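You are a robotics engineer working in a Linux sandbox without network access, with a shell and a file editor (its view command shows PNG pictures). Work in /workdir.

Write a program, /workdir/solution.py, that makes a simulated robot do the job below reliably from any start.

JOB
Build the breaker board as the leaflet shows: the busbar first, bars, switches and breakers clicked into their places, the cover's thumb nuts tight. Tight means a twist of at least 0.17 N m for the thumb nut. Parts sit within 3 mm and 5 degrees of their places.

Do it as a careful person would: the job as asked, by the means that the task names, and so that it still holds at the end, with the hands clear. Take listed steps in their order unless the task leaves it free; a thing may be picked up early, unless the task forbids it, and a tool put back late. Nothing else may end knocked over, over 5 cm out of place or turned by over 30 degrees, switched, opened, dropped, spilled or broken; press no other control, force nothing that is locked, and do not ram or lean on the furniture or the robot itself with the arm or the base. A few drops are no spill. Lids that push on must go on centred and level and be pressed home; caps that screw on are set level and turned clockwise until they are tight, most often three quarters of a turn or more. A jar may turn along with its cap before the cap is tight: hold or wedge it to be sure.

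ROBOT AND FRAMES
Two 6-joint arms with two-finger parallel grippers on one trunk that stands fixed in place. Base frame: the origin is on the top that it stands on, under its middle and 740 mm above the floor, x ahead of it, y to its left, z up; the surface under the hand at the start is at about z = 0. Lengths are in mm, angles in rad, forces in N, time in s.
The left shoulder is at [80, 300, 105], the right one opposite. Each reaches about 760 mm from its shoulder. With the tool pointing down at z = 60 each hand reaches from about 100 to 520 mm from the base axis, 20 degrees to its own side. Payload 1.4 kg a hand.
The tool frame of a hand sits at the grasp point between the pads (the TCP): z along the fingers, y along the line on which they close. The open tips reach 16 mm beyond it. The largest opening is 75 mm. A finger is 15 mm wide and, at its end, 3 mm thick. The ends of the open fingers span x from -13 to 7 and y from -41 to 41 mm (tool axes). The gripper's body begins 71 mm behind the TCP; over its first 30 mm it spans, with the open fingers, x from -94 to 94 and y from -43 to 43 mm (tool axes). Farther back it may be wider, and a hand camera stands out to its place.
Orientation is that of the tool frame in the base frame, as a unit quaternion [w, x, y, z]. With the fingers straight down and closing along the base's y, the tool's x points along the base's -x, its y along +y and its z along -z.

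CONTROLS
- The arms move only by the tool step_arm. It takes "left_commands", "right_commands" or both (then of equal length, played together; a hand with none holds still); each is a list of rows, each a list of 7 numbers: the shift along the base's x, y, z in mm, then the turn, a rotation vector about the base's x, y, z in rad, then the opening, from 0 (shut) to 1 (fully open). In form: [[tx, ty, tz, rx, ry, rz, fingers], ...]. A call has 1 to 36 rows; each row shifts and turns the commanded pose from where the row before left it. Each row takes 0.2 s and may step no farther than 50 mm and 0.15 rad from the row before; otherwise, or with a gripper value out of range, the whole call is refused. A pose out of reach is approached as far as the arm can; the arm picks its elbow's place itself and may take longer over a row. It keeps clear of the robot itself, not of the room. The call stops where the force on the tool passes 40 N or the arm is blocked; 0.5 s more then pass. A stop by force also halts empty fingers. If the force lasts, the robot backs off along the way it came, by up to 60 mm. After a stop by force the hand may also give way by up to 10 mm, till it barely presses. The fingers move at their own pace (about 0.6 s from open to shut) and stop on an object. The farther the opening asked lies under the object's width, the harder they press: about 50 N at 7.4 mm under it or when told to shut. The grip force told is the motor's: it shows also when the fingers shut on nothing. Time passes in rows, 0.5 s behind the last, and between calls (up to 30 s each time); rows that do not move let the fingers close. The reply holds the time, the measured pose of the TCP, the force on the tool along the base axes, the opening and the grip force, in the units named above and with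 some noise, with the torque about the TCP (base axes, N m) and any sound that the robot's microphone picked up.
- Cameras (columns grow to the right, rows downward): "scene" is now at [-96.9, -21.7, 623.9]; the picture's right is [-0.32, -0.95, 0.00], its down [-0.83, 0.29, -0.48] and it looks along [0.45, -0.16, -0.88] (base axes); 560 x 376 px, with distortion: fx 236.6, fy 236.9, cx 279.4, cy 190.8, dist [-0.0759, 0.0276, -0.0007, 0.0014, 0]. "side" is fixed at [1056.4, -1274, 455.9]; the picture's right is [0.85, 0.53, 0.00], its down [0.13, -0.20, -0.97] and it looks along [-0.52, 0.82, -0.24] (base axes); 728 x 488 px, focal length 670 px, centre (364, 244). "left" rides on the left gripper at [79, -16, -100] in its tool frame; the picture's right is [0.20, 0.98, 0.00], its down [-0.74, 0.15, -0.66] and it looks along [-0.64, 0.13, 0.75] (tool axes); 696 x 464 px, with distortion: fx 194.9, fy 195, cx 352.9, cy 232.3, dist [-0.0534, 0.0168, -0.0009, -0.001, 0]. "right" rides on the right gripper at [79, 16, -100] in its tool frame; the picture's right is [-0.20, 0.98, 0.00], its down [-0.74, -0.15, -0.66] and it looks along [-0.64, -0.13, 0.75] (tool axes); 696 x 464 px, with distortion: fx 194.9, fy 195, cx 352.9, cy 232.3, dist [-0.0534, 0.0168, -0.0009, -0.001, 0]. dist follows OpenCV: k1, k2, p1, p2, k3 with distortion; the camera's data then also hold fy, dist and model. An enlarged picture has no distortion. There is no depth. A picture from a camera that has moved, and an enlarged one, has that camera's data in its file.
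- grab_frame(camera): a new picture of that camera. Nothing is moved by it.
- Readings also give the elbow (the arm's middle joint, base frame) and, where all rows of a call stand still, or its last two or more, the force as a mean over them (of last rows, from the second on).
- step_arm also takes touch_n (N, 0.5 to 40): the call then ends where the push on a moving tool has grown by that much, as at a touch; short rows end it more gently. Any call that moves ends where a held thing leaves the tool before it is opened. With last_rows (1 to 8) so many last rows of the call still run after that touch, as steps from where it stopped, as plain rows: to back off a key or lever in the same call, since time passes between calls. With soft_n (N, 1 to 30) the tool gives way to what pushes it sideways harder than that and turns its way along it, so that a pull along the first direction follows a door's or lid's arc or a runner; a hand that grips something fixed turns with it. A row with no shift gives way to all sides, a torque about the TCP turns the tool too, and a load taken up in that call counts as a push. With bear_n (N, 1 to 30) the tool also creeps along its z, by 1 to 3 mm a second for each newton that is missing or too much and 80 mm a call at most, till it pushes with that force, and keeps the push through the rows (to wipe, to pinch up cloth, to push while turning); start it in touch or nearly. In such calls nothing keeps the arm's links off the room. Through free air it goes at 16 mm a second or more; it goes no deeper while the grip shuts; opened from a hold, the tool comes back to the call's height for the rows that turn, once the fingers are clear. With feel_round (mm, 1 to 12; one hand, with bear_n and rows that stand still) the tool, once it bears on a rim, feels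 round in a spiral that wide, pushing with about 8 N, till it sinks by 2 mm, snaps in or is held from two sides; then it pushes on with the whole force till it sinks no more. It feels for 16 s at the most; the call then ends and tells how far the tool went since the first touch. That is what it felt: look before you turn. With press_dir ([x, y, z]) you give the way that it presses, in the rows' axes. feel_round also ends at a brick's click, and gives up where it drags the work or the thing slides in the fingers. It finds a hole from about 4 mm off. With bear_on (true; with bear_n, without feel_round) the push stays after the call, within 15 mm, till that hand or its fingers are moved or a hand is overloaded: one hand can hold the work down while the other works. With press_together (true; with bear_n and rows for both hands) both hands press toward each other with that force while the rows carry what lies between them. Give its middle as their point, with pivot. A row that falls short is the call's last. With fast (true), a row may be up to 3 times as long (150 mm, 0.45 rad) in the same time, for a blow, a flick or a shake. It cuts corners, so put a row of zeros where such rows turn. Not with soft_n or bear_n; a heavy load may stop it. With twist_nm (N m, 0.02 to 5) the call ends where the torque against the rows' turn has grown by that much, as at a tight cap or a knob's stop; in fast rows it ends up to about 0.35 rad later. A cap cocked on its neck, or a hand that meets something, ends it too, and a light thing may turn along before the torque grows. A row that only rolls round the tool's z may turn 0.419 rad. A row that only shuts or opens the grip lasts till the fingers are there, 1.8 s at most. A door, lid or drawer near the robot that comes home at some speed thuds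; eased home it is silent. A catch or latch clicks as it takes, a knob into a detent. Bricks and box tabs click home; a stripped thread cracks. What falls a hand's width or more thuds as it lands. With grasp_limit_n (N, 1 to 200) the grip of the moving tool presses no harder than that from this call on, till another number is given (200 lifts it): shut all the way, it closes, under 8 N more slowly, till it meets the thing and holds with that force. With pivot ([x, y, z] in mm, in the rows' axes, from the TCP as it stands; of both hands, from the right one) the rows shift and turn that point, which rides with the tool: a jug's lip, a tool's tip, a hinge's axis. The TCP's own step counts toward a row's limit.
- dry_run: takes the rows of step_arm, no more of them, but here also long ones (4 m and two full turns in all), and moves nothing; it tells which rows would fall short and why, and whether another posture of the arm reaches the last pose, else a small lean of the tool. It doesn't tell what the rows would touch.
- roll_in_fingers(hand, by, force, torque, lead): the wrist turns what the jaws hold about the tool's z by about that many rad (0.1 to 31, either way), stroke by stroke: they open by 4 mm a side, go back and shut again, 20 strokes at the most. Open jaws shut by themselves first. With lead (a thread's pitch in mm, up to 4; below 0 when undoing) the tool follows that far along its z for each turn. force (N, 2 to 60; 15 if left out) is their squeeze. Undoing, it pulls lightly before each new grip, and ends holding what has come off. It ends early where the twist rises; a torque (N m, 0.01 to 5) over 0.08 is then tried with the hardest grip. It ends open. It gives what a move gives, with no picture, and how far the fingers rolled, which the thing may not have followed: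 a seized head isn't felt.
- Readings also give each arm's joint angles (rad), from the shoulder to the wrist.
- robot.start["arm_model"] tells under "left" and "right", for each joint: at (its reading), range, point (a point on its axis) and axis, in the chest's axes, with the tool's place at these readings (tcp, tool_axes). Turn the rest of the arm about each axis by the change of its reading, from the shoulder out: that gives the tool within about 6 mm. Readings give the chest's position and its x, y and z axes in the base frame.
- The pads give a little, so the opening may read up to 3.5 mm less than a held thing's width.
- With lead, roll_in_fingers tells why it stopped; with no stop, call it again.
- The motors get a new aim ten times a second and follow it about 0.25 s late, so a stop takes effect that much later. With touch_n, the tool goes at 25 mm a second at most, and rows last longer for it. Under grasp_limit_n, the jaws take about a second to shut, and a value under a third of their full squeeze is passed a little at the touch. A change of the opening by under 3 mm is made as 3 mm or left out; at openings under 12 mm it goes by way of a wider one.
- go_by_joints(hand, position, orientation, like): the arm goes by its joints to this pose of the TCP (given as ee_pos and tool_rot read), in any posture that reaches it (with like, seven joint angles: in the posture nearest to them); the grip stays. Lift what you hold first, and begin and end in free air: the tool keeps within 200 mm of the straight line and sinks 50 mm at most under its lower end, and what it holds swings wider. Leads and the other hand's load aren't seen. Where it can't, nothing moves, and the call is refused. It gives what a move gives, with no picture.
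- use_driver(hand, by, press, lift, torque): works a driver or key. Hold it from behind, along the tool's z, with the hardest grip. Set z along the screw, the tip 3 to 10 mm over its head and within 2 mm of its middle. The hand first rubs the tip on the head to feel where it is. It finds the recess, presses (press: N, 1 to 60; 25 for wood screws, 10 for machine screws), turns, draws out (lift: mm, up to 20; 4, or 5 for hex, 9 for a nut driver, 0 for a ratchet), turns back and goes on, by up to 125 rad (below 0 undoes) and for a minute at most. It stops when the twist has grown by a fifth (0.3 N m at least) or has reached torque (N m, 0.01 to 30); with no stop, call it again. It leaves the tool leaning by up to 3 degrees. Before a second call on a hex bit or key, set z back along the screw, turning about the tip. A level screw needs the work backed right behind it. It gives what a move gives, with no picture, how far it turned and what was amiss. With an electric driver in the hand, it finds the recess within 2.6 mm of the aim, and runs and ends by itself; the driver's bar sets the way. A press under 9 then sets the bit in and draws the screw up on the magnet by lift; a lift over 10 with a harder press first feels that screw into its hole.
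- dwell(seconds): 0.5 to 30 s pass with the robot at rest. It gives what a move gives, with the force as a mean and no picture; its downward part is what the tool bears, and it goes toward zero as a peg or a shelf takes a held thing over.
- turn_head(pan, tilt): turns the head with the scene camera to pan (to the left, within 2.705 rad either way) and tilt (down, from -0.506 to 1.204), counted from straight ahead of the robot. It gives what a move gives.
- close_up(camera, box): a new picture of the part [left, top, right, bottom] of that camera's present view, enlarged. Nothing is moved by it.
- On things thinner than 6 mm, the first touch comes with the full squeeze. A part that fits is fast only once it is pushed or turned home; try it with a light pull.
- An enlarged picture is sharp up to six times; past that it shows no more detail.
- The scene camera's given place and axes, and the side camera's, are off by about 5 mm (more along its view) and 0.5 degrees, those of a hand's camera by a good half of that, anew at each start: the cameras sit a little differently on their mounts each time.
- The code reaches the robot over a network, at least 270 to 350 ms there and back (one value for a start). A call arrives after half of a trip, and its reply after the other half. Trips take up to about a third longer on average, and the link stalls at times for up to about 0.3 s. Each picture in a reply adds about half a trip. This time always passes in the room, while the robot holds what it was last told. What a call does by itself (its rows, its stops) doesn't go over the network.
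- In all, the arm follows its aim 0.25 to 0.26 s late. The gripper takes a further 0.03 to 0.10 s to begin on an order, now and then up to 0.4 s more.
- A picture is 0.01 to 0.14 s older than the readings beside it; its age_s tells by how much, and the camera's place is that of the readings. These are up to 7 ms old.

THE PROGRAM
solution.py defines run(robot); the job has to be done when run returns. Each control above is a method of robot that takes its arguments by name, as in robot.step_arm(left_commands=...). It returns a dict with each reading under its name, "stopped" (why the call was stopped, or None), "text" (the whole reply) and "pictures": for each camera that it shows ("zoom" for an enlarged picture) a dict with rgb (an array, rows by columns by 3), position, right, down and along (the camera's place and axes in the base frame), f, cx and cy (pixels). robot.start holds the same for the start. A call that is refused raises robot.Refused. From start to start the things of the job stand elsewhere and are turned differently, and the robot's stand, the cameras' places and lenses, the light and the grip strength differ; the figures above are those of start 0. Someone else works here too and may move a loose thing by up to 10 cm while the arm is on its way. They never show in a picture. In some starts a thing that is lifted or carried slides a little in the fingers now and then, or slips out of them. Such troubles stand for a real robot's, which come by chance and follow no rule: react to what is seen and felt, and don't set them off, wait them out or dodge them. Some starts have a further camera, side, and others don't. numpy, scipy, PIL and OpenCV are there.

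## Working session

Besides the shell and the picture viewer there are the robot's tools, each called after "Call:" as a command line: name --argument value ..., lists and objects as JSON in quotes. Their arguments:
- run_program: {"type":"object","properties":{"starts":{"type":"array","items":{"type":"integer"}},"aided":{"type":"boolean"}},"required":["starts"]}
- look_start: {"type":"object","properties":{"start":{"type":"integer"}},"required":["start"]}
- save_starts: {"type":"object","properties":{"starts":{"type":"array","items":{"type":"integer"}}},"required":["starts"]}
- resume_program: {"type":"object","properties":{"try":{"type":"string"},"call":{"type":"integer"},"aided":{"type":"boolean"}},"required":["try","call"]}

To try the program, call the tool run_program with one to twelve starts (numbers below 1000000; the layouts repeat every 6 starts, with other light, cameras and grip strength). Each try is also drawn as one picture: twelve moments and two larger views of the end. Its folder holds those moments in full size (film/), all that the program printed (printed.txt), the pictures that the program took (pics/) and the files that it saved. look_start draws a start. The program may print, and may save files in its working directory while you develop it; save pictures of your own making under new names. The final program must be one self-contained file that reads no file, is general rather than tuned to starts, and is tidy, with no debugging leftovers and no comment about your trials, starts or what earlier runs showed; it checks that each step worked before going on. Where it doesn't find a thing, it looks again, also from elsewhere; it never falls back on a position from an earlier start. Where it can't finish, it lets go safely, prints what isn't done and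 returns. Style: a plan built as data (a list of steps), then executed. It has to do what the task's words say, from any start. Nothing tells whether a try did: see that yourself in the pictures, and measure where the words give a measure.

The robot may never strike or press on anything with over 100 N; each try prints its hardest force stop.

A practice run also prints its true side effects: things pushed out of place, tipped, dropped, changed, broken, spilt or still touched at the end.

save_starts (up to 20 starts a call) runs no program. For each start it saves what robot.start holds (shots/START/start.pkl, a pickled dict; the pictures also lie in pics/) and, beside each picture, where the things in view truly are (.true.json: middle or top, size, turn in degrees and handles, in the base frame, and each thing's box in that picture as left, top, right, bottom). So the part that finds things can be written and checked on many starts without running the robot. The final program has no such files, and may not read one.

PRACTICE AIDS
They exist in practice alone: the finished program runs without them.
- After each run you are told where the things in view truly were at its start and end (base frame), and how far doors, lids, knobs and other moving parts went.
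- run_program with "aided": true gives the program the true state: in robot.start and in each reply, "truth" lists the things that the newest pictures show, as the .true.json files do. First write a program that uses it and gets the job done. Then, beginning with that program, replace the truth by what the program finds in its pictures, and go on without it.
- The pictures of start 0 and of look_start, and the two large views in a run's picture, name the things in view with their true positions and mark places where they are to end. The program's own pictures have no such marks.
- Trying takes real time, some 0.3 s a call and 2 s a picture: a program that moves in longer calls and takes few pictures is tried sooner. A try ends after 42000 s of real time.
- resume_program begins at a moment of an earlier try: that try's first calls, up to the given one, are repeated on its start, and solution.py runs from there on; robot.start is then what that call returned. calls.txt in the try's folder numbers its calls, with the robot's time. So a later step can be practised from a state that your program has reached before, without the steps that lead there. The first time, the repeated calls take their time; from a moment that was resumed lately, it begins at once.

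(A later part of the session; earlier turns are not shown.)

```bash
cd /workdir && cat src/h_hand.py
```

```text
# ---------------------------------------------------------------- taking things and putting them down

def park(world, arm):
    if np.abs(arm.q - arm.home).max() > 0.1:
        travel(world, arm, arm.home)


def go(world, arm, tool):
    """Brings one hand to a pose, with the other one out of its way."""
    for other in world.arms:
        if other is not arm:
            park(world, other)
    travel(world, arm, arm.angles(tool))


def look_round(world):
    """Finds everything anew. For what the head doesn't find, the hands look where it cannot see."""
    world.survey()
    table = world.open_table(5, 8) + 8 * UP
    hidden = table[~in_sight(table, world.head, world.bodies())]
    for _ in range(4):
        if not world.board or not world.missing():
            return
        arm, tool, seen = lookout(world, hidden if len(hidden) > 5 else table)
        go(world, arm, tool)
        view = panorama(world.robot, arm.side, arm.tool() @ arm.mount)
        view.even_out(table[in_sight(table, view.T[:3, 3], world.hiding())])
        world.find_loose(view)
        hidden = hidden[~seen] if len(hidden) > 5 else table[~seen]


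def sight_neighbours(world, arm, view, point, *leave_out):
    for other in world.loose:
        if other not in leave_out and other.shape.distance(apply(inv(other.T), [point]))[0] < 70:
            world.sight(arm, [view], other)


def inspect(world, arm, thing):
    views = arm.snap(*thing.regions(12))
    if thing.on_board:
        sight_board(world, arm, views)
    if not world.sight(arm, views, thing):
        thing.on_board = False
        world.blanks.append(thing.T)
        raise Trouble(f'the {thing.kind.name} is not where it was')
    return views


def take(world, thing, option):
    arm, grasp = option.arm, option.grasp
    thing.T, world.handled = option.start, thing.kind
    tool = lambda back: thing.T @ grasp.T @ shift(0, 0, -back)
    arm.grip = min(FULL_OPENING, grasp.width + (TIGHT_PLAY if thing.on_board else JAW_PLAY))
    go(world, arm, tool(APPROACH) if arm.room(tool(APPROACH)) > 0.01 else arm.lifted(tool(0), 25))
    views = inspect(world, arm, thing)
    one_way = thing.kind.folds == 1 and thing.upright()
    if one_way and way_round(views[0], thing.shape, thing.T, world.hiding(thing)) < -0.15:
        thing.T = thing.T @ turn(0, 0, math.pi)
        raise Trouble(f'the {thing.kind.name} stands the other way round')
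    sight_neighbours(world, arm, views[0], apply(tool(0), (0, 0, FINGERTIP)), thing)
    arm.slide(tool(28))
    arm.settle(tool(28), tolerance(tool(28), tool(28), (5, 2.5, 6), 3), 4)
    inspect(world, arm, thing)
    arm.slide(tool(0), 6)
    there = arm.settle(tool(0), tolerance(tool(0), tool(0), (1.5, 1, 1.2), (1.5, 2, 1.5)))
    log('  at grasp', d6(tool(0), arm.tool()), arm.force)  #DBG
    if not there:
        raise Trouble(f'the fingers do not get round the {thing.kind.name}')
    arm.squeeze(0)
    if not -3.5 < arm.opening - grasp.width < 3:
        raise Trouble(f'the fingers missed the {thing.kind.name}')
    arm.hold(thing, grasp)
    thing.on_board = False


def lift(world, arm):
    thing = arm.held
    arm.rise(25)
    guesses = [thing.T @ turn(arm.grasp.lean, 0, 0)] if arm.grasp.lean else ()
    if not world.sight_held(arm, arm.snap(*thing.regions(8)), 1.5, guesses):
        raise Trouble(f'the {thing.kind.name} does not sit well in the fingers')
    log('  in hand', d6(inv(arm.grasp.T), thing.in_hand), arm.opening)  #DBG
    if height_of(thing.shape, thing.T) < 8 and np.linalg.norm((thing.in_hand @ arm.grasp.T)[:3, 3]) > 14:
        let_go(arm, JAW_PLAY)
        raise Trouble(f'the {thing.kind.name} has not come up with the fingers')


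def let_go(arm, play):
    """Opens the fingers by so much and draws them off the thing."""
    arm.held = None
    arm.squeeze(arm.opening + play)
    back = arm.tool() @ shift(0, 0, -25)
    arm.slide(back if arm.room(back, arm.q) > 0.02 else arm.lifted(arm.tool(), 25, arm.q), 8)


def put_down(world, arm, place):
    thing = arm.held
    tool = lambda height: moved(place, height * UP) @ inv(thing.in_hand)
    try:
        go(world, arm, arm.lifted(tool(0), 28))
    except Trouble:
        world.shun(place[:3, 3])
        raise
    views = arm.snap(*thing.regions(8))
    world.sight_held(arm, views, 1.5)
    sight_neighbours(world, arm, views[0], place[:3, 3], thing)
    arm.slide(tool(6), 6)
    arm.settle(tool(6), tolerance(tool(6), place, 5, 2.5), 4)
    arm.dip(height_of(thing.shape, thing.T) + 3, 2.5)
    log('  put down', d6(place, thing.T), arm.force)  #DBG
    if height_of(thing.shape, thing.T) > 9:
        world.shun(place[:3, 3])
        raise Trouble(f'something is in the way under the {thing.kind.name}')
    thing.rest_at(thing.kind.levelled(thing.T), 3, 2)
    arm.relax()
    let_go(arm, JAW_PLAY)
    inspect(world, arm, thing)
    thing.rest_at(thing.kind.levelled(thing.T), 4, 1.5)


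# ---------------------------------------------------------------- putting parts into their places

TRIAL_OFFSETS = [(0, 0), (0, 0), (0, 0.9), (0, -0.9), (0.9, 0), (-0.9, 0),
                 (1.1, 1.1), (-1.1, -1.1), (1.1, -1.1), (-1.1, 1.1)]
NUT_TWIST = 0.32


def sight_board(world, arm, views):
    """Measures where the hand is, by the board and by the cover if that is on."""
    seen = [world.sight(arm, views[:1], thing) for thing in world.fixed if thing.kind.name == 'cover']
    if not any(seen + [world.sight(arm, views, world.board)]):
        arm.spread += FIRST_SPREAD
        raise Trouble('the board is not seen from the hand')


def look(world, arm, slip=0.4):
    """Measures the board and the held part in the same pictures."""
    views = arm.snap(*arm.held.regions(14))
    sight_board(world, arm, views)
    if not (world.sight_held(arm, views, slip) or world.sight_held(arm, views, 4)):
        raise Trouble('the part is not seen in the fingers')


def height_over(seat, thing):
    """How far the higher end of a part is above its seat."""
    return apply(inv(seat) @ thing.T, [(a * thing.shape.high[0], 0, 0) for a in (-1, 1)])[:, 2].max()


def is_through(thing, seat, gate):
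    depth = 3.5 if thing.shape.radius < 25 else min(1.5, gate / 8)
    return height_over(seat, thing) < gate - depth and np.linalg.norm(gap(seat, thing.T)[0][:2]) < 3.5


def back_out(arm, seat, gate):
    arm.slide(moved(arm.tool(), max(5, gate + 5 - height_over(seat, arm.held)) * UP), 6)


def lower_in(world, arm, seat, gates, offset):
    """Takes the held part down through each tight spot, lining it up just above; tells whether it got through."""
    thing = arm.held
    turns = (1.2, min(1.5, 50 / thing.shape.high[0]), min(0.5, 30 / thing.shape.high[0]))
    turns = (2, 2, 20) if thing.kind.folds > 2 else turns
    for gate, bottom in zip(gates, [min(a - 3, b + 3) for a, b in zip(gates, gates[1:])] + [-2]):
        if is_through(thing, seat, gate):
            continue
        if height_over(seat, thing) < gate - 1:
            back_out(arm, seat, gate)
        entry = seat @ shift(*offset, gate)
        for again in (True, False):
            tool = entry @ inv(thing.in_hand)
            arm.line_up(tool, tolerance(tool, entry, (0.4, 0.4, 9), turns), 4 if gate == gates[0] else 2.5)
            log('  lined', d6(seat, thing.T))  #DBG
            if again:
                look(world, arm)
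        arm.dip(height_over(seat, thing) - bottom)
        look(world, arm)
        log('  dipped', d6(seat, thing.T), arm.force)  #DBG
        if not is_through(thing, seat, gate):
            return False
    return True


def press(arm, most):
    """Pushes the held part down harder and harder, till a click is heard."""
    snaps = arm.heard['snap']
    for force in range(10, most + 1, 5):
        arm.press(force)
        log('  press', force, arm.force, arm.torque)  #DBG
        if arm.heard['snap'] > snaps or arm.stopped:
            break
    arm.relax()


def lay(world, arm, seat, force, snaps):
    """Fastens a part that just lies in its place; tells whether it is seen to be all the way down."""
    press(arm, force)
    look(world, arm)
    log('  laid', d6(seat, arm.held.T), height_over(seat, arm.held))  #DBG
    return height_over(seat, arm.held) < min(5, arm.held.shape.high[2] / 6)


def click(world, arm, seat, force, snaps):
    """Fastens a part that has a catch; tells whether one more click than 'snaps' has been heard."""
    if arm.heard['snap'] == snaps:
        press(arm, force)
    else:
        arm.relax()
    return arm.heard['snap'] > snaps


def leave_on_board(arm, T):
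    thing, arm.held = arm.held, None
    thing.T, thing.cov, thing.on_board = T, doubt(1.2, (0.5, 0.5, 0.5 if thing.kind.folds < 3 else 12)), True


def stroke(world, arm, nut, seat, tilt):
    """The joint angles along the longest clockwise turn of the hand round a nut."""
    out = -arm.inward(seat)
    frame = flat_pose(*seat[:2, 3], math.atan2(out[1], out[0]), seat[2, 3])
    hold, others = Grasp((0, 0, 7), NUT_WIDTH, 0, tilt, 0, 0).T, world.bodies(nut)
    halves = [], []
    for way, route in zip((1, -1), halves):
        for angle in np.arange(17) * 0.1 * way:
            tool = frame @ turn(0, 0, angle) @ hold
            q = arm.angles(tool, route[-1] if route else None)
            if arm.chain.room(q) < 0.1 or nearness(palm_shape(arm.side), tool, others, 15) < 15:
                break
            route.append(q)
    return halves[0][:0:-1] + halves[1]


def screw(world, arm, seat, force, snaps):
    """Runs the nut down, stroke by stroke, with a grip so light that it slips before the thread can suffer."""
    nut = arm.held
    press(arm, force)
    strokes = [stroke(world, arm, nut, seat, tilt) for tilt in (0, 10, 20, 30)]
    route = next(s for s in strokes if len(s) >= max(map(len, strokes)) - 2)
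    if len(route) < 5:
        raise Trouble('there is no room to turn the nut')
    leave_on_board(arm, seat @ shift(0, 0, 2))
    place, turned = lambda: int(np.argmin([np.abs(q - arm.q).max() for q in route])), 0.0
    while turned < 7 * math.tau:
        arm.squeeze(NUT_WIDTH + 18)
        arm.play(arm.lead(route[place()::-1]))
        arm.settle(arm.tool(route[0]), np.diag([0.5, 0.5, 0.5, 20, 20, 10]), 3)
        if np.linalg.norm(gap(arm.tool(), arm.tool(route[0]))[0]) > 8:
            raise Trouble('the hand is caught at the nut')
        arm.squeeze(NUT_WIDTH - 3)
        log('  grip', arm.opening, arm.tool()[:3, 3] - seat[:3, 3])  #DBG
        if arm.opening < NUT_WIDTH - 2:
            raise Trouble('the nut is not on its stud')
        arm.play(arm.lead(route[1:]), free=False, twist_nm=0.25)
        turned += 0.1 * max(place(), 3)
        log('  turned', round(turned, 1), arm.force, np.round(100 * arm.torque), arm.tool()[:3, 3] - seat[:3, 3])  #DBG
        if (arm.stopped or arm.torque[2] > 0.2) and arm.twist(NUT_TWIST):
            arm.relax()
            return True
    raise Trouble('the nut does not get tight')


def range_error(arm, seat, gate):
    """A small part's distance from the camera is unsure; resting on its gate shows how far off that puts it."""
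    eye, part = apply(inv(seat), [(arm.tool() @ arm.mount)[:3, 3], arm.held.T[:3, 3]])
    return np.clip((part - eye)[:2] * (part[2] - gate) / (part - eye)[2], -2, 2)


def bring(world, arm, step, seat):
    over = lambda aside, height: seat @ shift(aside, 0, height) @ inv(arm.held.in_hand)
    go(world, arm, over(2 * step.aside, step.rise))
    look(world, arm, 1.5)
    arm.slide(over(step.aside, step.gates[0] + 7), 6)


def install(world, arm, step, seat):
    thing = arm.held
    snaps, aim = arm.heard['snap'], vec(step.aside / 15, 0)
    for offset in TRIAL_OFFSETS:
        look(world, arm)
        if not lower_in(world, arm, seat, step.gates, aim + offset):
            if thing.shape.radius < 25:
                aim = range_error(arm, seat, step.gates[0])
        elif step.fasten(world, arm, seat, step.force, snaps):
            if arm.held:
                leave_on_board(arm, seat)
            let_go(arm, TIGHT_PLAY)
            return
        back_out(arm, seat, step.gates[-1])
    raise Trouble(f'the {thing.kind.name} does not go in')


def press_home(world):
    """If a catch has been heard to let go, presses on the clicked parts, the last first, till it has taken again."""
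    clicked = [(KINDS[name].pushing, place) for name, place in world.built if KINDS[name].pushing]
    undone = lambda: len(clicked) - sum(arm.heard['snap'] - arm.heard['pop'] for arm in world.arms)
    for pushing, place in reversed(clicked):
        if undone() <= 0:
            break
        tool = world.board.T @ shift(*place) @ pushing.T
        arm = world.handiest(tool)
        arm.grip = pushing.width
        go(world, arm, arm.lifted(tool, 35))
        sight_board(world, arm, arm.snap())
        arm.line_up(tool, tolerance(tool, tool, (1, 1.5, 9), 2), 6)
        arm.dip(9)
        log('  press home', place, d6(tool, arm.tool()))  #DBG
        press(arm, 45)
        arm.rise(35)
    world.arms[0].heard['snap'] += undone()


def check_seat(world, arm, thing, seat):
    views = arm.snap(*thing.regions(14))
    sight_board(world, arm, views)
    if not world.sight(arm, views, thing):
        raise Trouble(f'the {thing.kind.name} is not seen in its place')
    d, w = gap(seat, thing.T)
    w = w[:2] if thing.kind.folds > 2 else w
    log('  seated', thing.kind.name, d6(seat, thing.T))  #DBG
    if np.linalg.norm(d) > 3 or np.linalg.norm(w) > math.radians(5):
        raise Trouble(f'the {thing.kind.name} does not sit in its place')
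```

```bash
cd /workdir && cat src/e_arm.py; cat exp/harness.py; cat mk
```

```text
# ---------------------------------------------------------------- arms

FRICTION = vec(4, 22, 16, 13, 14, 14) / 1000       # how far each joint trails its command, rad
STIFFNESS = vec(80, 85, 72, 10, 10, 10) * 1000     # N mm / rad
FIRST_SPREAD = np.diag(np.r_[[0.015, 0.015, 0.015, 0.04, 0.04, 0.04], [8, 8, 2], np.zeros(6)] ** 2)
FULL_OPENING = 75.0


class Trouble(Exception):
    """A step cannot be done this way."""


def tool_reading(reply, side):
    w, x, y, z = reply[side + '_tool_rot']
    return pose(Rotation.from_quat([x, y, z, w]).as_matrix(), reply[side + '_ee_pos'])


def zoom_on(robot, camera, view, points, most):
    """An enlarged picture of the part of a view that holds these points."""
    pixels = view.project(points)
    size = vec(view.width, view.height)
    half = size / 2 * min(1.0, max(1 / most, (np.ptp(pixels, axis=0) / size).max()))
    middle = np.clip((pixels.min(0) + pixels.max(0)) / 2, half, size - half)
    frame = [float(v) for v in (*np.maximum(middle - half, 0), *np.minimum(middle + half, size))]
    zoom = View(robot.close_up(camera=camera, box=frame)['pictures']['zoom'])
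    zoom.T = view.T @ inv(view.told) @ zoom.told
    return zoom


def panorama(robot, camera, T=None):
    """All that a camera sees, put together from nine enlarged pictures."""
    frame = View(robot.grab_frame(camera=camera)['pictures'][camera])
    tiles = []
    for i, j in sorted(itertools.product(range(3), repeat=2), key=lambda ij: abs(ij[0] - 1) + abs(ij[1] - 1)):
        part = (0.32 * vec(i, j, i, j) + (0, 0, 0.36, 0.36)) * ([frame.width, frame.height] * 2)
        tiles.append(robot.close_up(camera=camera, box=[float(v) for v in part.round(1)])['pictures']['zoom'])
    view = stitched(tiles)
    if T is not None:
        view.T = T @ inv(frame.told) @ view.told
    return view


class Arm:
    """One arm. It learns from its camera how its readings err, and leads its joints through their friction."""

    def __init__(self, robot, side):
        self.robot, self.side = robot, side
        self.chain = Chain(robot.start['arm_model'][side], vec(*robot.start['chest position']))
        self.mount = inv(tool_reading(robot.start, side)) @ View(robot.start['pictures'][side]).told
        self.eyes = []                              # where the camera was told to be, in the tool's frame as read
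        self.errors = np.zeros(15)                  # six joints, the base's shift, the tool's shift and turn
        self.spread = FIRST_SPREAD.copy()
        self.lag = np.zeros(6)                      # command less reading, joint by joint
        self.grip = FULL_OPENING
        self.held, self.grasp, self.width_held = None, None, 0.0
        self.heard = collections.Counter()          # 'snap' as a catch takes, 'pop' as one lets go
        self.q = None
        self.read(robot.start)
        self.forget(1.0)
        self.home = self.q.copy()

    def read(self, reply):
        coarse = vec(*reply[self.side + '_joint angles'])[Chain.USED]
        T, J = self.chain.jacobian(coarse)
        fine = J[:3] * 0.0003 ** 2
        miss = vec(*reply[self.side + '_ee_pos']) - T[:3, 3]
        q = coarse + fine.T @ np.linalg.solve(fine @ J[:3].T + 0.1 ** 2 * np.eye(3), miss)
        if self.q is not None:
            self.forget(np.abs(q - self.q).max())
        self.q, self.reading = q, tool_reading(reply, self.side)
        self.stopped = bool(reply.get('stopped')) or 'hand out of reach' in reply.get('text', '')
        self.force = vec(*reply.get(self.side + '_mean force', reply[self.side + '_wrist_force']))
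        self.torque = vec(*reply[self.side + '_torque'])
        self.opening = reply[self.side + '_width']
        self.heard.update(re.findall('snap|pop', str(reply.get('heard'))))
        if self.held:
            self.held.T = self.tool() @ self.held.in_hand

    def forget(self, turned):
        """What was learned about the tool's local error fades as the joints turn."""
        keep = math.exp(-turned / 0.6 - 0.01)
        fade = np.r_[np.ones(9), np.full(6, keep)]
        self.errors *= fade
        self.spread *= np.outer(fade, fade)
        self.spread[9:, 9:] += (1 - keep ** 2) * doubt(1.5, 0.5)

    def tool(self, q=None):
        """Where the tool truly is."""
        T = self.chain.forward((self.q if q is None else q) + self.errors[:6])
        return moved(T, self.errors[6:9] + self.errors[9:12], self.errors[12:])

    def angles(self, T, near=None):
        """The readings at which the tool truly has the pose T."""
        bare = moved(T, -self.errors[6:9] - self.errors[9:12], -self.errors[12:])
        q = self.chain.inverse(bare, None if near is None else near + self.errors[:6])
        return None if q is None else q - self.errors[:6]

    def influence(self, point):
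        """How the errors shift and turn a point that rides with the tool."""
        T, J = self.chain.jacobian(self.q + self.errors[:6])
        carry = np.eye(6)
        carry[:3, 3:] = -skew(point - T[:3, 3])
        return carry @ np.hstack([J, np.eye(6)[:, :3], np.eye(6)])

    def hold(self, thing, grasp):
        self.held, self.grasp, self.width_held = thing, grasp, self.opening
        thing.in_hand = inv(self.tool()) @ thing.T

    def bodies(self):
        T = self.tool()
        return [(fingers_shape(round(self.opening)), T), (palm_shape(self.side), T)]

    def skeleton(self, q):
        """Points along the links, from the shoulder to the fingers."""
        T, points, _ = self.chain.links(q)
        joints = np.vstack([points[1:5], T[:3, 3]])
        return np.linspace(joints[:-1], joints[1:], 7).reshape(-1, 3)

    def bulk(self, q):
        """Balls that cover the forearm and the motors of the wrist: their middles and radii."""
        _, points, axes = self.chain.links(q + self.errors[:6])
        motor = points[4] + 30 * axes[4] * np.sign(axes[4] @ (points[4] - points[5]))
        return np.vstack([np.linspace(points[2], points[3], 7), motor]) + self.errors[6:9], vec(*[30] * 6, 42, 42)

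    def room(self, T, near=None):
        """How far from their limits the joints are at a pose of the tool; below 0 where it is out of reach."""
        return self.chain.room(self.angles(T, near))

    def inward(self, T):
        return unit((self.chain.points[0] - T[:3, 3]) * (1, 1, 0))

    def lifted(self, T, height, near=None):
        """The pose so much higher; at the edge of its reach the tool leans outward as well."""
        axis = np.cross(UP, self.inward(T))
        poses = (moved(T, height * UP, axis * lean) for lean in np.arange(0, 0.5, 0.035))
        return next((P for P in poses if self.room(P, near) > 0.025), T)

    def snap(self, *regions, most=4):
        """A picture from the hand once it has come to rest, and an enlarged one of each set of points."""
        for count in range(5):
            view = View(self.robot.grab_frame(camera=self.side)['pictures'][self.side])
            self.eyes.append((inv(self.reading) @ view.told)[:3, 3])
            usual = np.linalg.norm(self.eyes[-1] - np.median(self.eyes, axis=0)) < 1.1
            if usual or count and np.linalg.norm(self.eyes[-1] - self.eyes[-2]) < 0.3:
                break
            self.squeeze(self.grip)
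        view.T = self.tool() @ self.mount
        return [view] + [zoom_on(self.robot, self.side, view, points, most) for points in regions]

    def play(self, aims, grips=None, rest=1, free=True, **options):
        """Commands these joint angles one after the other."""
        expected, aim = self.q, self.q + self.lag
        grips = [self.grip] * len(aims) if grips is None else grips
        rows, T = [], self.chain.forward(aim)
        for aim, self.grip in zip(aims, grips):
            goal = self.chain.forward(aim)
            d, w = gap(T, goal)
            count = int(max(np.linalg.norm(d) / 48, np.linalg.norm(w) / 0.145)) + 1
            rows += [[*map(float, d / count), *map(float, w / count), self.grip / FULL_OPENING]] * count
            T, expected = goal, np.clip(expected, aim - FRICTION, aim + FRICTION)
        rows += [[0.0] * 6 + [self.grip / FULL_OPENING]] * rest
        trust = np.clip(0.5 + 4 * np.ptp([self.q + self.lag, *aims], axis=0), 0, 0.9)
        for first in range(0, len(rows), 36):
            self.read(self.robot.step_arm(**{self.side + '_commands': rows[first:first + 36]}, **options))
            if self.stopped:
                self.lag = np.zeros(6)
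            if self.held and self.opening < self.width_held - 3:
                self.held = None
                raise Trouble('a part has slipped out of the fingers')
            if self.stopped:
                return
        self.lag = aim - self.q
        if free:
            self.lag = np.clip(self.lag + trust * (self.q - expected), -1.6 * FRICTION, 1.6 * FRICTION)

    def deflection(self, force=(0, 0, 0), torque=(0, 0, 0)):
        """How far the commands must lead the joints for the tool to exert this force (N) and torque (N m)."""
        return self.chain.jacobian(self.q)[1].T @ np.r_[force, 1000 * np.asarray(torque)] / STIFFNESS

    def lead(self, route):
        """Commands for a route of joint angles, each ahead of its joint by the friction."""
        lag, last, aims = np.clip(self.lag, -FRICTION, FRICTION), self.q.copy(), []
        for q in route:
            moving = np.abs(q - last) > 0.002
            lag = np.where(moving, FRICTION * np.sign(q - last), lag)
            last = np.where(moving, q, last)
            aims.append(last + lag)
        return aims

    def line(self, goal, step):
        """The joint angles along a straight line from the tool to the goal."""
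        here, q, route = self.tool(), self.q, []
        d, w = gap(here, goal)
        count = int(max(np.linalg.norm(d), 300 * np.linalg.norm(w)) / step) + 1
        for k in range(count):
            q = self.angles(between(here, goal, (k + 1) / count), q)
            if self.chain.room(q) < -0.03:
                raise Trouble('the hand does not reach there')
            route.append(q)
        return route

    def slide(self, goal, step=12, **options):
        self.play(self.lead(self.line(goal, step)), **options)

    def rise(self, height):
        self.slide(self.lifted(self.tool(), height, self.q), 8)

    def squeeze(self, opening):
        self.play([self.q + self.lag], [min(opening, FULL_OPENING)], rest=2, free=False)

    def tipped(self, q, rise):
        """The angles q with the shoulder alone turned so that the tool rises by so many mm."""
        rate = self.chain.jacobian(q)[1][2, 1]
        return q + np.eye(6)[1] * rise / rate

    def dip(self, depth, push=4.0):
        """Lowers the tool by the shoulder alone, which keeps its line best, till it is down or is pushed back."""
        goal = self.tool()[2, 3] - depth
        for _ in range(5):
            drop = min(self.tool()[2, 3] - goal, 13)
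            step, lag = self.tipped(self.q, -drop) - self.q, 0.2 * self.lag
            lag[1] = max(FRICTION[1], self.lag[1] * np.sign(step[1])) * np.sign(step[1])
            rows = int(drop) // 2 + 1
            self.play([self.q + lag + step * (k + 1) / rows for k in range(rows)], rest=2, free=False)
            if self.tool()[2, 3] < goal + 1 or self.force[2] > push or self.stopped:
                break

    def press(self, force):
        self.play([self.q + self.deflection(force=-force * UP)], rest=2, free=False)

    def twist(self, torque):
        """Twists clockwise about the upright, a little at a time; tells whether it meets with this torque."""
        for _ in range(6):
            lead = self.deflection(torque=min(self.torque[2] - 1.3 * torque, 0) * UP)
            self.play([self.q + self.lag + lead], rest=3, free=False)
            log('    twist', np.round(100 * self.torque), self.force)  #DBG
            if self.torque[2] > torque:
                return True
        return False

    def relax(self):
        self.play(np.linspace(self.q + self.lag, self.q, 7)[1:], rest=2, free=False)

    def line_up(self, goal, weights, above):
        """Settles so far above a goal that a dip will take the tool through it."""
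        q = self.angles(goal, self.q)
        if self.chain.room(q) < 0:
            raise Trouble('the hand does not reach there')
        hover = self.tool(self.tipped(q, above))
        d, w = gap(self.tool(), hover)
        if np.linalg.norm(d) > 4 or np.linalg.norm(w) > 0.03:
            self.slide(hover, 6)
        swing = self.chain.jacobian(q)[1][:, 1]
        level = np.eye(6) - np.outer(swing / swing[2], np.eye(6)[2])
        self.settle(hover, np.vstack([weights @ level, np.eye(6)[2] / (0.7 * above)]))

    def settle(self, goal, weights, tries=16):
        """Nudges as few joints as it takes till the weighted miss from the goal is small; tells whether it is."""
        for k in range(tries + 1):
            miss = weights @ np.concatenate(gap(self.tool(), goal))
            if np.linalg.norm(miss) < max(1, 0.25 * (k - 2)):
                return True
            if k == tries or self.stopped or np.linalg.norm(self.force) > 16:
                return False
            J = weights @ self.chain.jacobian(self.q + self.errors[:6])[1]
            options = []
            for chosen in itertools.product((0, 1), repeat=6):
                A = J * chosen
                step = np.linalg.solve(A.T @ A + 100 * np.eye(6), A.T @ miss)
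                scatter = 0.0015 ** 2 * (A * A).sum()
                options.append((((miss - A @ step) ** 2).sum() + scatter, chosen, step))
            _, chosen, step = min(options[1:], key=lambda option: option[0])
            way = np.sign(step)
            ahead = np.maximum(self.lag * way, 0.8 * FRICTION)
            self.play([self.q + np.where(chosen, step + way * ahead, 0.2 * self.lag)])


def tolerance(tool, frame, shifts, turns):
    """Weights for a miss of the tool, from what a frame that rides with it may be off: mm and degrees, own axes."""
    carry = np.eye(6)
    carry[:3, 3:] = -skew(frame[:3, 3] - tool[:3, 3])
    own = np.kron(np.eye(2), frame[:3, :3].T)
    return np.diag(1 / np.r_[np.ones(3) * shifts, np.radians(np.ones(3) * turns)]) @ own @ carry


# ================================================================ dev harness
import pickle, copy, glob, traceback, time, os
np.set_printoptions(precision=1, suppress=True, linewidth=200)
SPY = None
def d6(A, B):
    D = inv(A) @ B; return np.r_[D[:3, 3], np.degrees(rotvec_of(D[:3, :3]))].round(1)
def log(*a):
    print(f'[{SPY.n}]', *a, file=SPY.file, flush=True)
    if a[0] in ('TROUBLE',):
        print(f'[{SPY.n}]', *a); SPY.troubles += 1
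        if SPY.troubles >= MAX_TROUBLES: raise SystemExit
def describe(o):
    G = o.grasp.T; return f'{o.arm.side} cost {o.cost:.1f} tip {apply(G,(0,0,16)).round()} tilt {np.degrees(np.arccos(-G[2,2])):.0f} lean {np.degrees(o.grasp.lean):.0f} w {o.grasp.width:.0f}'
def checkpoint(step): log('STEP', PLAN.index(step), step.part, f't={SPY.t:.0f}')
class Spy:
    def __init__(s, robot):
        s.r = robot; s.start = robot.start; s.Refused = robot.Refused; s.n = 0; s.w = None; s.states = {}; s.calls = []; s.matches = []; s.merged = []; s.t = 0; s.pics = 0; s.troubles = 0; s.seen = set()
        s.file = open('log.txt', 'w')
    def state(s):
        w = s.w; things = w.fixed + w.loose
        return copy.deepcopy(dict(arms=[{a: b for a, b in x.__dict__.items() if a not in ('robot', 'chain', 'held', 'grasp')} | {'graspv': x.grasp and x.grasp.__dict__} | {'heldi': things.index(x.held) if x.held in things else None} for x in w.arms],
            things=[{a: b for a, b in t.__dict__.items() if a not in ('kind', 'shape')} | {'name': t.kind.name, 'fixed': t in w.fixed} for t in things], merged=s.merged,
            handled=w.handled and w.handled.name, rest={a: b for a, b in w.__dict__.items() if a not in ('handled', 'robot', 'arms', 'stand', 'board', 'fixed', 'loose', 'elbow_room')}))
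    def restore(s, saved, n):
        st = copy.deepcopy(saved['states'][n]); w = s.w; s.n = n; w.elbow_room = saved['elbow_room']; w.__dict__.update(st['rest']); things = []; w.handled = KINDS.get(st.get('handled'))
        for d in st['things']:
            t = Thing(KINDS[d.pop('name')], d['T'], 1, 1); (w.fixed if d.pop('fixed') else w.loose).append(t); t.__dict__.update(d); things.append(t)
        w.board = next((t for t in w.fixed if t.kind.name == 'board'), None); s.merged = st['merged']
        if s.merged: w.board.shape = Shape(w.board.shape.solids + [x.shifted(p) for name, p in s.merged for x in KINDS[name].shape.solids], 3.0)
        for a, d in zip(w.arms, st['arms']):
            i = d.pop('heldi'); g = d.pop('graspv', None); a.grasp = Grasp((0, 0, 0), 0, 0, 0, 0, 0); a.grasp.__dict__.update(g or {}); a.__dict__.update(d); a.held = None if i is None else things[i]
    def __getattr__(s, name):
        def f(**k):
            if s.w: s.states[s.n] = s.state()
            try: r = getattr(s.r, name)(**k)
            except s.r.Refused as e:
                log('REFUSED', name, e); raise
            s.n += 1; s.t = r.get('t', s.t)
            for p in r.get('pictures', {}).values(): s.pics += 1; p['tag'] = s.pics
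            s.calls.append((s.n, name, k, {a: b for a, b in r.items() if a != 'pictures'}))
            for u in r.get('truth') or []:
                key = (u['name'], tuple(np.round(u['centre'])), round(u['yaw']))
                if key not in s.seen: s.seen.add(key); log('      truth', u['name'], u['centre'], u['yaw'], {k: v for k, v in u.items() if k not in ('name', 'centre', 'yaw', 'box', 'size', 'handles')} or '')
            if r.get('stopped') or r.get('heard') or name in ('roll_in_fingers',):
                log('   !', name, r.get('stopped'), [l for l in r['text'].split('\n') if not l.startswith(('t:', 'left_', 'right_', 'chest', 'head', 'right joints', 'left joints', 'truth'))])
            return r
        return f
    def save(s):
        s.states[s.n] = s.state()
        pickle.dump(dict(states=s.states, calls=s.calls, matches=s.matches, elbow_room=s.w.elbow_room, start={k: v for k, v in s.start.items()}, pics=s.pics), open('dump.pkl', 'wb'))
_build_in, _match, _view_init = World.build_in, World.match, View.__init__
def build_in(w, thing, place, merge):
    if merge: SPY.merged.append((thing.kind.name, place))
    _build_in(w, thing, place, merge)
def match(w, views, thing, cov, *a, **k):
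    prior = thing.T; fit = _match(w, views, thing, cov, *a, **k)
    SPY.matches.append(dict(n=SPY.n, name=thing.kind.name, views=[(v.tag, v.T) for v in views], prior=prior, cov=cov, fit=fit and (fit.T, fit.score), merged=list(SPY.merged),
        others=[(t.kind.name, t.T) for t in w.fixed + w.loose if t is not thing], arms=[(x.side, x.opening, x.tool()) for x in w.arms]))
    return fit
def view_init(v, picture, T=None): _view_init(v, picture, T); v.tag = picture.get('tag')
World.build_in, World.match, View.__init__ = build_in, match, view_init
RESUME, RESUMES, MAX_TROUBLES = None, [], 12
def main(world):
    why = None if RESUME else persist(world, prepare)
    for step in PLAN[max(0, len(world.built) - 1):]:
        why = why or persist(world, carry_out, step)
    persist(world, withdraw)
    print('why', why)
def run(robot):
    global SPY, RESUME
    SPY = Spy(robot); t0 = time.time(); c0 = time.process_time()
    for run_, n_ in RESUMES if robot.start['t'] > 0 else ():
        saved = pickle.load(open(glob.glob(f'/workdir/runs/{run_}*/dump.pkl')[0], 'rb'))
        if any(c[0] == n_ and abs(c[3].get('t', -9) - robot.start['t']) < 0.6 for c in saved['calls']): RESUME = (run_, n_); SPY.start = saved['start']; break
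    SPY.w = w = World(SPY, [step.part for step in PLAN])
    if RESUME: SPY.restore(saved, RESUME[1])
    try: main(w)
    except SystemExit: pass
    except Exception: traceback.print_exc(); traceback.print_exc(file=SPY.file)
    SPY.save(); print(f'calls {SPY.n} pics {SPY.pics} sim {SPY.t:.0f}s real {time.time()-t0:.0f}s cpu {time.process_time()-c0:.0f}s built {len(PLAN)-sum(w.wanted.values())}')
#!/bin/bash
# ./mk [extra files]: dev build.  ./mk final: tidy build
cd /workdir; S="src/a_geom.py src/b_shape.py src/c_models.py src/cc_kinds.py src/d_view.py src/dd_find.py src/e_arm.py src/f_world.py src/g_plan.py src/h_hand.py src/i_job.py"
if [ "$1" = final ]; then cat $S | grep -v '#DBG' > solution.py; else cat $S exp/harness.py "$@" > solution.py; fi
python3 -m py_compile solution.py
```

```bash
cd /workdir && for f in runs/043_start8[4-9]/log.txt runs/041_start7[2-4]/log.txt; do echo "== $f"; grep -E "turned|twist|STEP 1[23]" $f | sed -E 's/^\[[0-9]+\] +//' | python3 -c "
import sys,re
out=[]
for l in sys.stdin:
    if l.startswith('STEP'): out.append('\n  nut:')
    elif l.startswith('turned'):
        m=re.findall(r'\[([^\]]*)\]',l); out.append(m[1].split()[2].rstrip('.'))
    elif l.startswith('twist'):
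        m=re.findall(r'\[([^\]]*)\]',l); out.append('T'+m[0].split()[2].rstrip('.'))
print(' '.join(out))
"; done
```

```text
== runs/043_start84/log.txt

  nut: 4 8 2 5 2 8 5 -2 T17 T25 T23 T22 T31 T24 -30 T6 T28 T31 T31 T25 T35 
  nut: 12 8 3 4 6 4 5 7 6 8 -6 T8 T23 T30 T31 T26 T31 -20 T6 T18 T27 T31 T28 T27 -19 T11 T23 T29 T25 T25 T24 -10 T10 T25 T16 T28 T30 T26 -24 T9 T20 T27 T32 T26 T35
== runs/043_start85/log.txt

  nut: 5 8 1 4 6 6 3 28 T25 T26 T28 T28 T32 T26 -19 T19 T25 T28 T26 T32 T24 -19 T8 T28 T33 
  nut: 7 8 6 9 0 10 2 25 T22 T23 T26 T24 T27 T26 -18 T16 T30 T27 T33
== runs/043_start86/log.txt

  nut: 8 5 1 7 6 4 4 -33 T8 T34 
  nut: 3 10 9 8 6 3 6 7 6 7 -22 T15 T23 T32 T29 T38
== runs/043_start87/log.txt

  nut: 2 6 5 10 7 6 6 -15 T15 T30 T24 T25 T31 T27 -28 T0 T27 T32 T30 T30 T34 
  nut: 10 5 7 8 5 8 7 9 8 10 17 -34 T1 T32 T9 T33
== runs/043_start88/log.txt

  nut: 5 5 4 2 5 5 6 27 T24 T23 T30 T28 T29 T30 -7 T15 T31 T28 T26 T26 T27 -37 T17 T21 T19 T18 T15 T19 -31 T10 T25 T23 T21 T25 T21 -37 T15 T24 T26 T22 T22 T15 -27 T8 T25 T21 T22 T22 T23 -41 T16 T23 T24 T23 T23 T25 -36 T12 T24 T23 T26 T23 T21 -31 T12 T27 T21 T24 T19 T26 -36 T18 T30 T27 T27 T30 T28 -37 T18 T31 T28 T27 T31 T26 -36 T11 T27 T30 T23 T27 T26 -30 T19 T31 T28 T28 T32 T32 -28 T12 T33 
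  nut: 6 6 9 0 7 4 7 10 5 8 -10 T14 T28 T28 T30 T30 T36
== runs/043_start89/log.txt

  nut: 1 7 7 8 5 6 1 -26 T9 T33 
  nut: -15 T0 T1 T1 T6 T9 T9 9 3 4 5 7 9 10 8 8 10 7 -22 T13 T28 T35
== runs/041_start72/log.txt

  nut: 5 4 5 4 6 4 6 -30 T8 T28 T24 T33 
  nut: 6 -8 T4 T4 T5 T4 T8 T12 9 -6 T0 T5 T9 T7 T11 T19 5 5 4 10 10 9 9 7 -21 T14 T26 T33
== runs/041_start73/log.txt

== runs/041_start74/log.txt

  nut: 5 7 6 4 6 4 8 -19 T10 T30 T27 T27 T29 T31 -24 T18 T23 T31 T24 T35 
  nut: 6 7 6 7 7 5 10 6 8 6 -35 T10 T27 T34
```

```bash
cd /workdir && cat src/f_world.py
```

```text
# ---------------------------------------------------------------- what stands where

WORK_AREA = ((-50, -650), (900, 350))
TABLE_SAMPLES = table_grid((100, -500), (600, 200), 10).reshape(-1, 3)
HEAD_POSES = [(-0.3, 1.05), (-0.7, 0.95), (0.2, 0.95)]
MAP_CELL = 10


class Thing:
    """A rigid thing, where it is thought to be, and how surely."""

    def __init__(self, kind, T, shifts, turns):
        self.kind, self.shape = kind, kind.shape
        self.in_hand, self.shifted, self.hemmed_in, self.on_board = None, False, False, False
        self.rest_at(T, shifts, turns)

    def rest_at(self, T, shifts, turns):
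        """It rests at this pose, give or take so many mm and degrees along the table."""
        self.T, self.cov = T, doubt((shifts, shifts, min(shifts, 0.3)), (min(turns, 0.2), min(turns, 0.2), turns))

    def upright(self):
        return self.T[2, 2] > 0.8

    def corners(self, margin=0.0):
        spans = zip(self.shape.low - margin, self.shape.high + margin)
        return apply(self.T, list(itertools.product(*spans)))

    def regions(self, margin):
        """What to enlarge to see it well: all of a small thing, both ends of a long one."""
        if self.shape.high[0] < 50:
            return [self.corners(margin)]
        spans = list(zip(self.shape.low - margin, self.shape.high + margin))[1:]
        return [apply(self.T, list(itertools.product((end - 25, end + 25), *spans))) for end in (-75, 75)]


class World:
    """The things on the table and the two arms."""

    def __init__(self, robot, wanted):
        self.robot = robot
        self.arms = [Arm(robot, side) for side in ('right', 'left')]
        self.arms[0].home[0] -= 1.1 * self.arms[0].chain.axes[0][2]
        self.stand = stand_shape()
        self.wanted = collections.Counter(wanted)   # the loose things by kind
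        self.board, self.fixed, self.loose = None, [], []
        self.built = []                             # the names and places of the parts that are built in
        self.handled = None                         # the kind that was taken last, and so may have fallen
        self.head, self.elbow_room = None, None     # where the head's camera is, and a map of the free table
        self.blanks = []                            # the poses of things that were not found or reached there
        self.mishaps = []                           # the sides and tool poses of moves that went wrong

    def bodies(self, *leave_out):
        return [(self.stand, np.eye(4))] + [(t.shape, t.T) for t in self.fixed + self.loose if t not in leave_out]

    def hiding(self, *things):
        """All that may stand between a camera and these things."""
        return self.bodies(*things) + [body for arm in self.arms for body in arm.bodies()]

    def handiest(self, tool):
        return max(self.arms, key=lambda arm: arm.room(tool))

    def missing(self):
        return self.wanted - collections.Counter(t.kind.name for t in self.loose)

    def build_in(self, thing, place, merge):
        """A part has reached its place on the board; a merged one becomes part of the board's shape."""
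        self.loose.remove(thing)
        self.wanted[thing.kind.name] -= 1
        self.built.append((thing.kind.name, place))
        if merge:
            self.board.shape = Shape(self.board.shape.solids + [s.shifted(place) for s in thing.shape.solids], 3.0)
        else:
            thing.rest_at(self.board.T @ shift(*place), 0.5, 0.3)
            self.fixed.append(thing)

    # ---- looking over the table

    def head_view(self, pan, tilt):
        self.robot.turn_head(pan=pan, tilt=tilt)
        view = panorama(self.robot, 'scene')
        view.even_out(TABLE_SAMPLES)
        return view

    def find_fixed(self, view):
        """The leaflet and the board. The board's pose as the head sees it defines the frame of all else."""
        for kind in (KINDS['leaflet'], KINDS['board']):
            if not any(t.kind is kind for t in self.fixed):
                fits = spot(view, kind, kind.rests[0], WORK_AREA, self.hiding())
                log('find', kind.name, [round(f.score, 2) for f in fits])  #DBG
                if fits and fits[0].score > kind.least_afar:
                    self.fixed.append(Thing(kind, kind.levelled(fits[0].T), 0.02, 0.01))
        self.board = next((t for t in self.fixed if t.kind.name == 'board'), None)

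    def find_loose(self, view):
        """First what stands upright, then what may have fallen over."""
        for fallen, kind in itertools.product((False, True), KINDS.values()):
            while self.missing()[kind.name] and (fallen or kind is not self.handled):
                rests = kind.rests if fallen else kind.rests[:1]
                fits = [f for rest in rests for f in spot(view, kind, rest, WORK_AREA, self.hiding())]
                log('find', kind.name, [(round(f.score, 2), f.T[:2, 3].round().tolist(), f.T[2, :3].round().tolist()) for f in best_first(fits)[:3]])  #DBG
                fits = [f for f in fits if f.score > kind.least_afar and self.may_stand(kind, f.T[:3, 3])]
                if not fits:
                    break
                T = max(fits, key=self.credit).T
                self.loose.append(Thing(kind, kind.levelled(T), 4, 1.5 if kind.folds < 3 else 12))

    def distance_out(self, points):
        """How far out from the nearer arm's foot these points lie."""
        return np.min([np.linalg.norm((points - arm.chain.points[0])[..., :2], axis=-1) for arm in self.arms], axis=0)

    def may_stand(self, kind, point):
        """Whether a part could be at this point: off the robot's own feet, and about within its reach."""
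        return self.stand.distance(point[None])[0] > 8 and self.distance_out(point) < 700 + kind.shape.radius

    def credit(self, fit):
        """A match counts for less where a hand has looked or reached for the like in vain."""
        return fit.score * 0.5 ** sum(np.linalg.norm(gap(fit.T, T)[0]) < 25 for T in self.blanks)

    def map_table(self, view):
        """Notes how far each place is from the table's edges and from things that are no part of the job."""
        self.head, places = view.T[:3, 3], table_grid(*WORK_AREA, MAP_CELL)
        hidden = ~in_sight(places.reshape(-1, 3), self.head, self.bodies())
        known = cv2.dilate(hidden.reshape(places.shape[:2]).astype(np.uint8), np.ones((3, 3)))
        free = np.pad(cv2.medianBlur((bare_table(view, places) | known).astype(np.uint8), 3), 1)
        self.elbow_room = MAP_CELL * cv2.distanceTransform(free, cv2.DIST_L2, 3)[1:-1, 1:-1]

    def open_table(self, from_edges, from_things, *leave_out):
        """Points of the table within reach that are so far from its edges and from the things on it."""
        places = table_grid(*WORK_AREA, MAP_CELL)[::3, ::3][self.elbow_room[::3, ::3] > from_edges]
        room = np.min([shape.distance(apply(inv(T), places + z * UP))
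                       for shape, T in self.bodies(*leave_out) for z in (8, 60)], axis=0)
        return places[(room > from_things) & (self.distance_out(places) < 620)]

    def shun(self, point):
        """Nothing more is to be put down round this point."""
        apart = np.linalg.norm(table_grid(*WORK_AREA, MAP_CELL) - point, axis=2)
        self.elbow_room = np.minimum(self.elbow_room, apart - 40)

    def survey(self):
        """Finds everything anew; what stays missing is sought with the head turned elsewhere."""
        self.loose = [thing for thing in self.loose if thing.on_board]
        for head in HEAD_POSES:
            view = self.head_view(*head)
            self.find_fixed(view)
            self.find_loose(view)
            if head is HEAD_POSES[0]:
                self.map_table(view)
            if len(self.fixed) > 1 and not self.missing():
                return

    # ---- measuring with the hands' cameras

    def find_mount(self, arm):
        """Measures where the hand's camera sits, by the open fingers in its picture."""
        fingers, T = fingers_shape(arm.opening, 1.0), arm.tool()
        views = arm.snap(apply(T, [(0, -40, 20), (0, 40, 20), (0, 0, -35)]), most=3.5)
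        cov = doubt(3.5, 0.05) + doubt(0, 0.25, views[0].T[:3, 3] - T[:3, 3])
        starts = [T] + search(views[0], fingers, [T], cov, 16)
        rough = [fit_pose(views[:1], fingers, T, cov, start=S, reaches=(12, 8, 5, 3)) for S in starts]
        fit = best_first(fit_pose(views[1:], fingers, T, cov, start=f.T, reaches=(8, 5, 3)) for f in rough)[0]
        if fit.score > 0.3:
            arm.mount = inv(fit.T) @ views[0].T
        log('mount', arm.side, round(fit.score, 2), arm.mount[:3, 3])  #DBG
        return fit.score > 0.3

    def match(self, views, thing, cov, guesses=()):
        """Fits a thing near its expected pose; where that is unsure, several matches are weighed."""
        shape, others, wide = thing.shape, self.hiding(thing), views[0]
        far = np.linalg.norm(apply(thing.T, shape.middle) - wide.T[:3, 3])
        blur = math.sqrt(np.trace(cov[:3, :3])) / far
        fit_in = lambda some, start, *reaches: fit_pose(some, shape, thing.T, cov, others, start, reaches, 600)
        starts = [thing.T, *guesses]
        if blur * wide.focal[0] > 3:
            radius = int(2.5 * blur * wide.focal[0])
            aside = vec(1.2 * blur * far, 0, 0)
            ring = [moved(thing.T, rot(UP * k * math.pi / 4) @ aside) for k in range(8) if radius > 40]
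            slid = search(wide, shape, starts + ring, cov, min(40, radius), others, 6 if ring else 3)
            fits = best_first(fit_in([wide], T, 10, 6, 3) for T in starts + slid)
            starts = [thing.T] + [f.T for f in fits[:2]]
            for view in views[1:2] if shape.radius < 70 else ():
                starts += search(view, shape, [thing.T], cov, min(70, int(2.5 * blur * view.focal[0])), others, 2)
            fits = best_first(fit_in(views, T, 10, 6, 4, 3) for T in distinct(starts))
            if fits and thing.kind.period:
                starts = [fits[0].T @ shift(k * thing.kind.period, 0, 0) for k in (-2, -1, 1, 2)]
                fits += best_first(fit_in(views, T, 7, 4, 3) for T in starts)
            if len(fits) > 1:
                misses = [np.concatenate(gap(thing.T, f.T)) for f in fits]
                doubts = 4 * discord(wide, shape, [f.T for f in fits], others)
                doubts += [miss @ np.linalg.solve(cov, miss) / 120 for miss in misses]
                fits = [fits[np.argmax(np.exp(-doubts) * [f.score for f in fits])]]
        else:
            fits = best_first(fit_in([wide], T, 5, 3) for T in starts)
            fits = best_first(fit_in(views, f.T, 7, 4, 3) for f in fits[:1])
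        log('   match', thing.kind.name, [(round(f.score, 2), f.count) for f in fits[:1]], fits and d6(thing.T, fits[0].T))  #DBG
        return fits[0] if fits and fits[0].score > thing.kind.least_near else None

    def sight(self, arm, views, thing):
        """Finds a resting thing in the hand's pictures, and corrects both its pose and the arm's errors."""
        H = arm.influence(thing.T[:3, 3])
        prior = H @ arm.spread @ H.T + thing.cov
        fit = self.match(views, thing, prior)
        if fit is None:
            return None
        loose, sharp = np.linalg.inv(prior), np.linalg.inv(fit.cov)
        temper = np.linalg.inv(np.eye(6) + (sharp - loose) @ doubt(0.12, 0.08))
        after = np.linalg.inv(loose + temper @ (sharp - loose))
        offset = after @ temper @ sharp @ np.concatenate(gap(thing.T, fit.T))
        if offset @ loose @ offset > 60 and thing in self.loose:
            log('   surprise', round(offset @ loose @ offset))  #DBG
            return None
        gain = arm.spread @ H.T @ loose
        arm.errors -= gain @ offset
        arm.spread -= gain @ (prior - after) @ gain.T
        own = thing.cov @ loose @ offset
        thing.T = moved(thing.T, own[:3], own[3:])
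        if arm.held:
            arm.held.T = arm.tool() @ arm.held.in_hand
        for view in views:
            view.T = arm.tool() @ arm.mount
        return fit

    def sight_held(self, arm, views, slip, guesses=()):
        """Measures how the held thing sits between the fingers; it may have slid by about 2 * slip mm."""
        thing, T = arm.held, arm.tool()
        axes = np.kron(np.eye(2), T[:3, :3])
        pivot = T[:3, :3].T @ (apply(T, (0, 0, 10)) - thing.T[:3, 3])
        cov = axes @ doubt((2 * slip, 0.7, 2 * slip), (1.0, 3 * slip, 1.0), pivot) @ axes.T
        fit = self.match(views, thing, cov, guesses)
        if fit:
            thing.T, thing.in_hand = fit.T, inv(T) @ fit.T
        return fit
```

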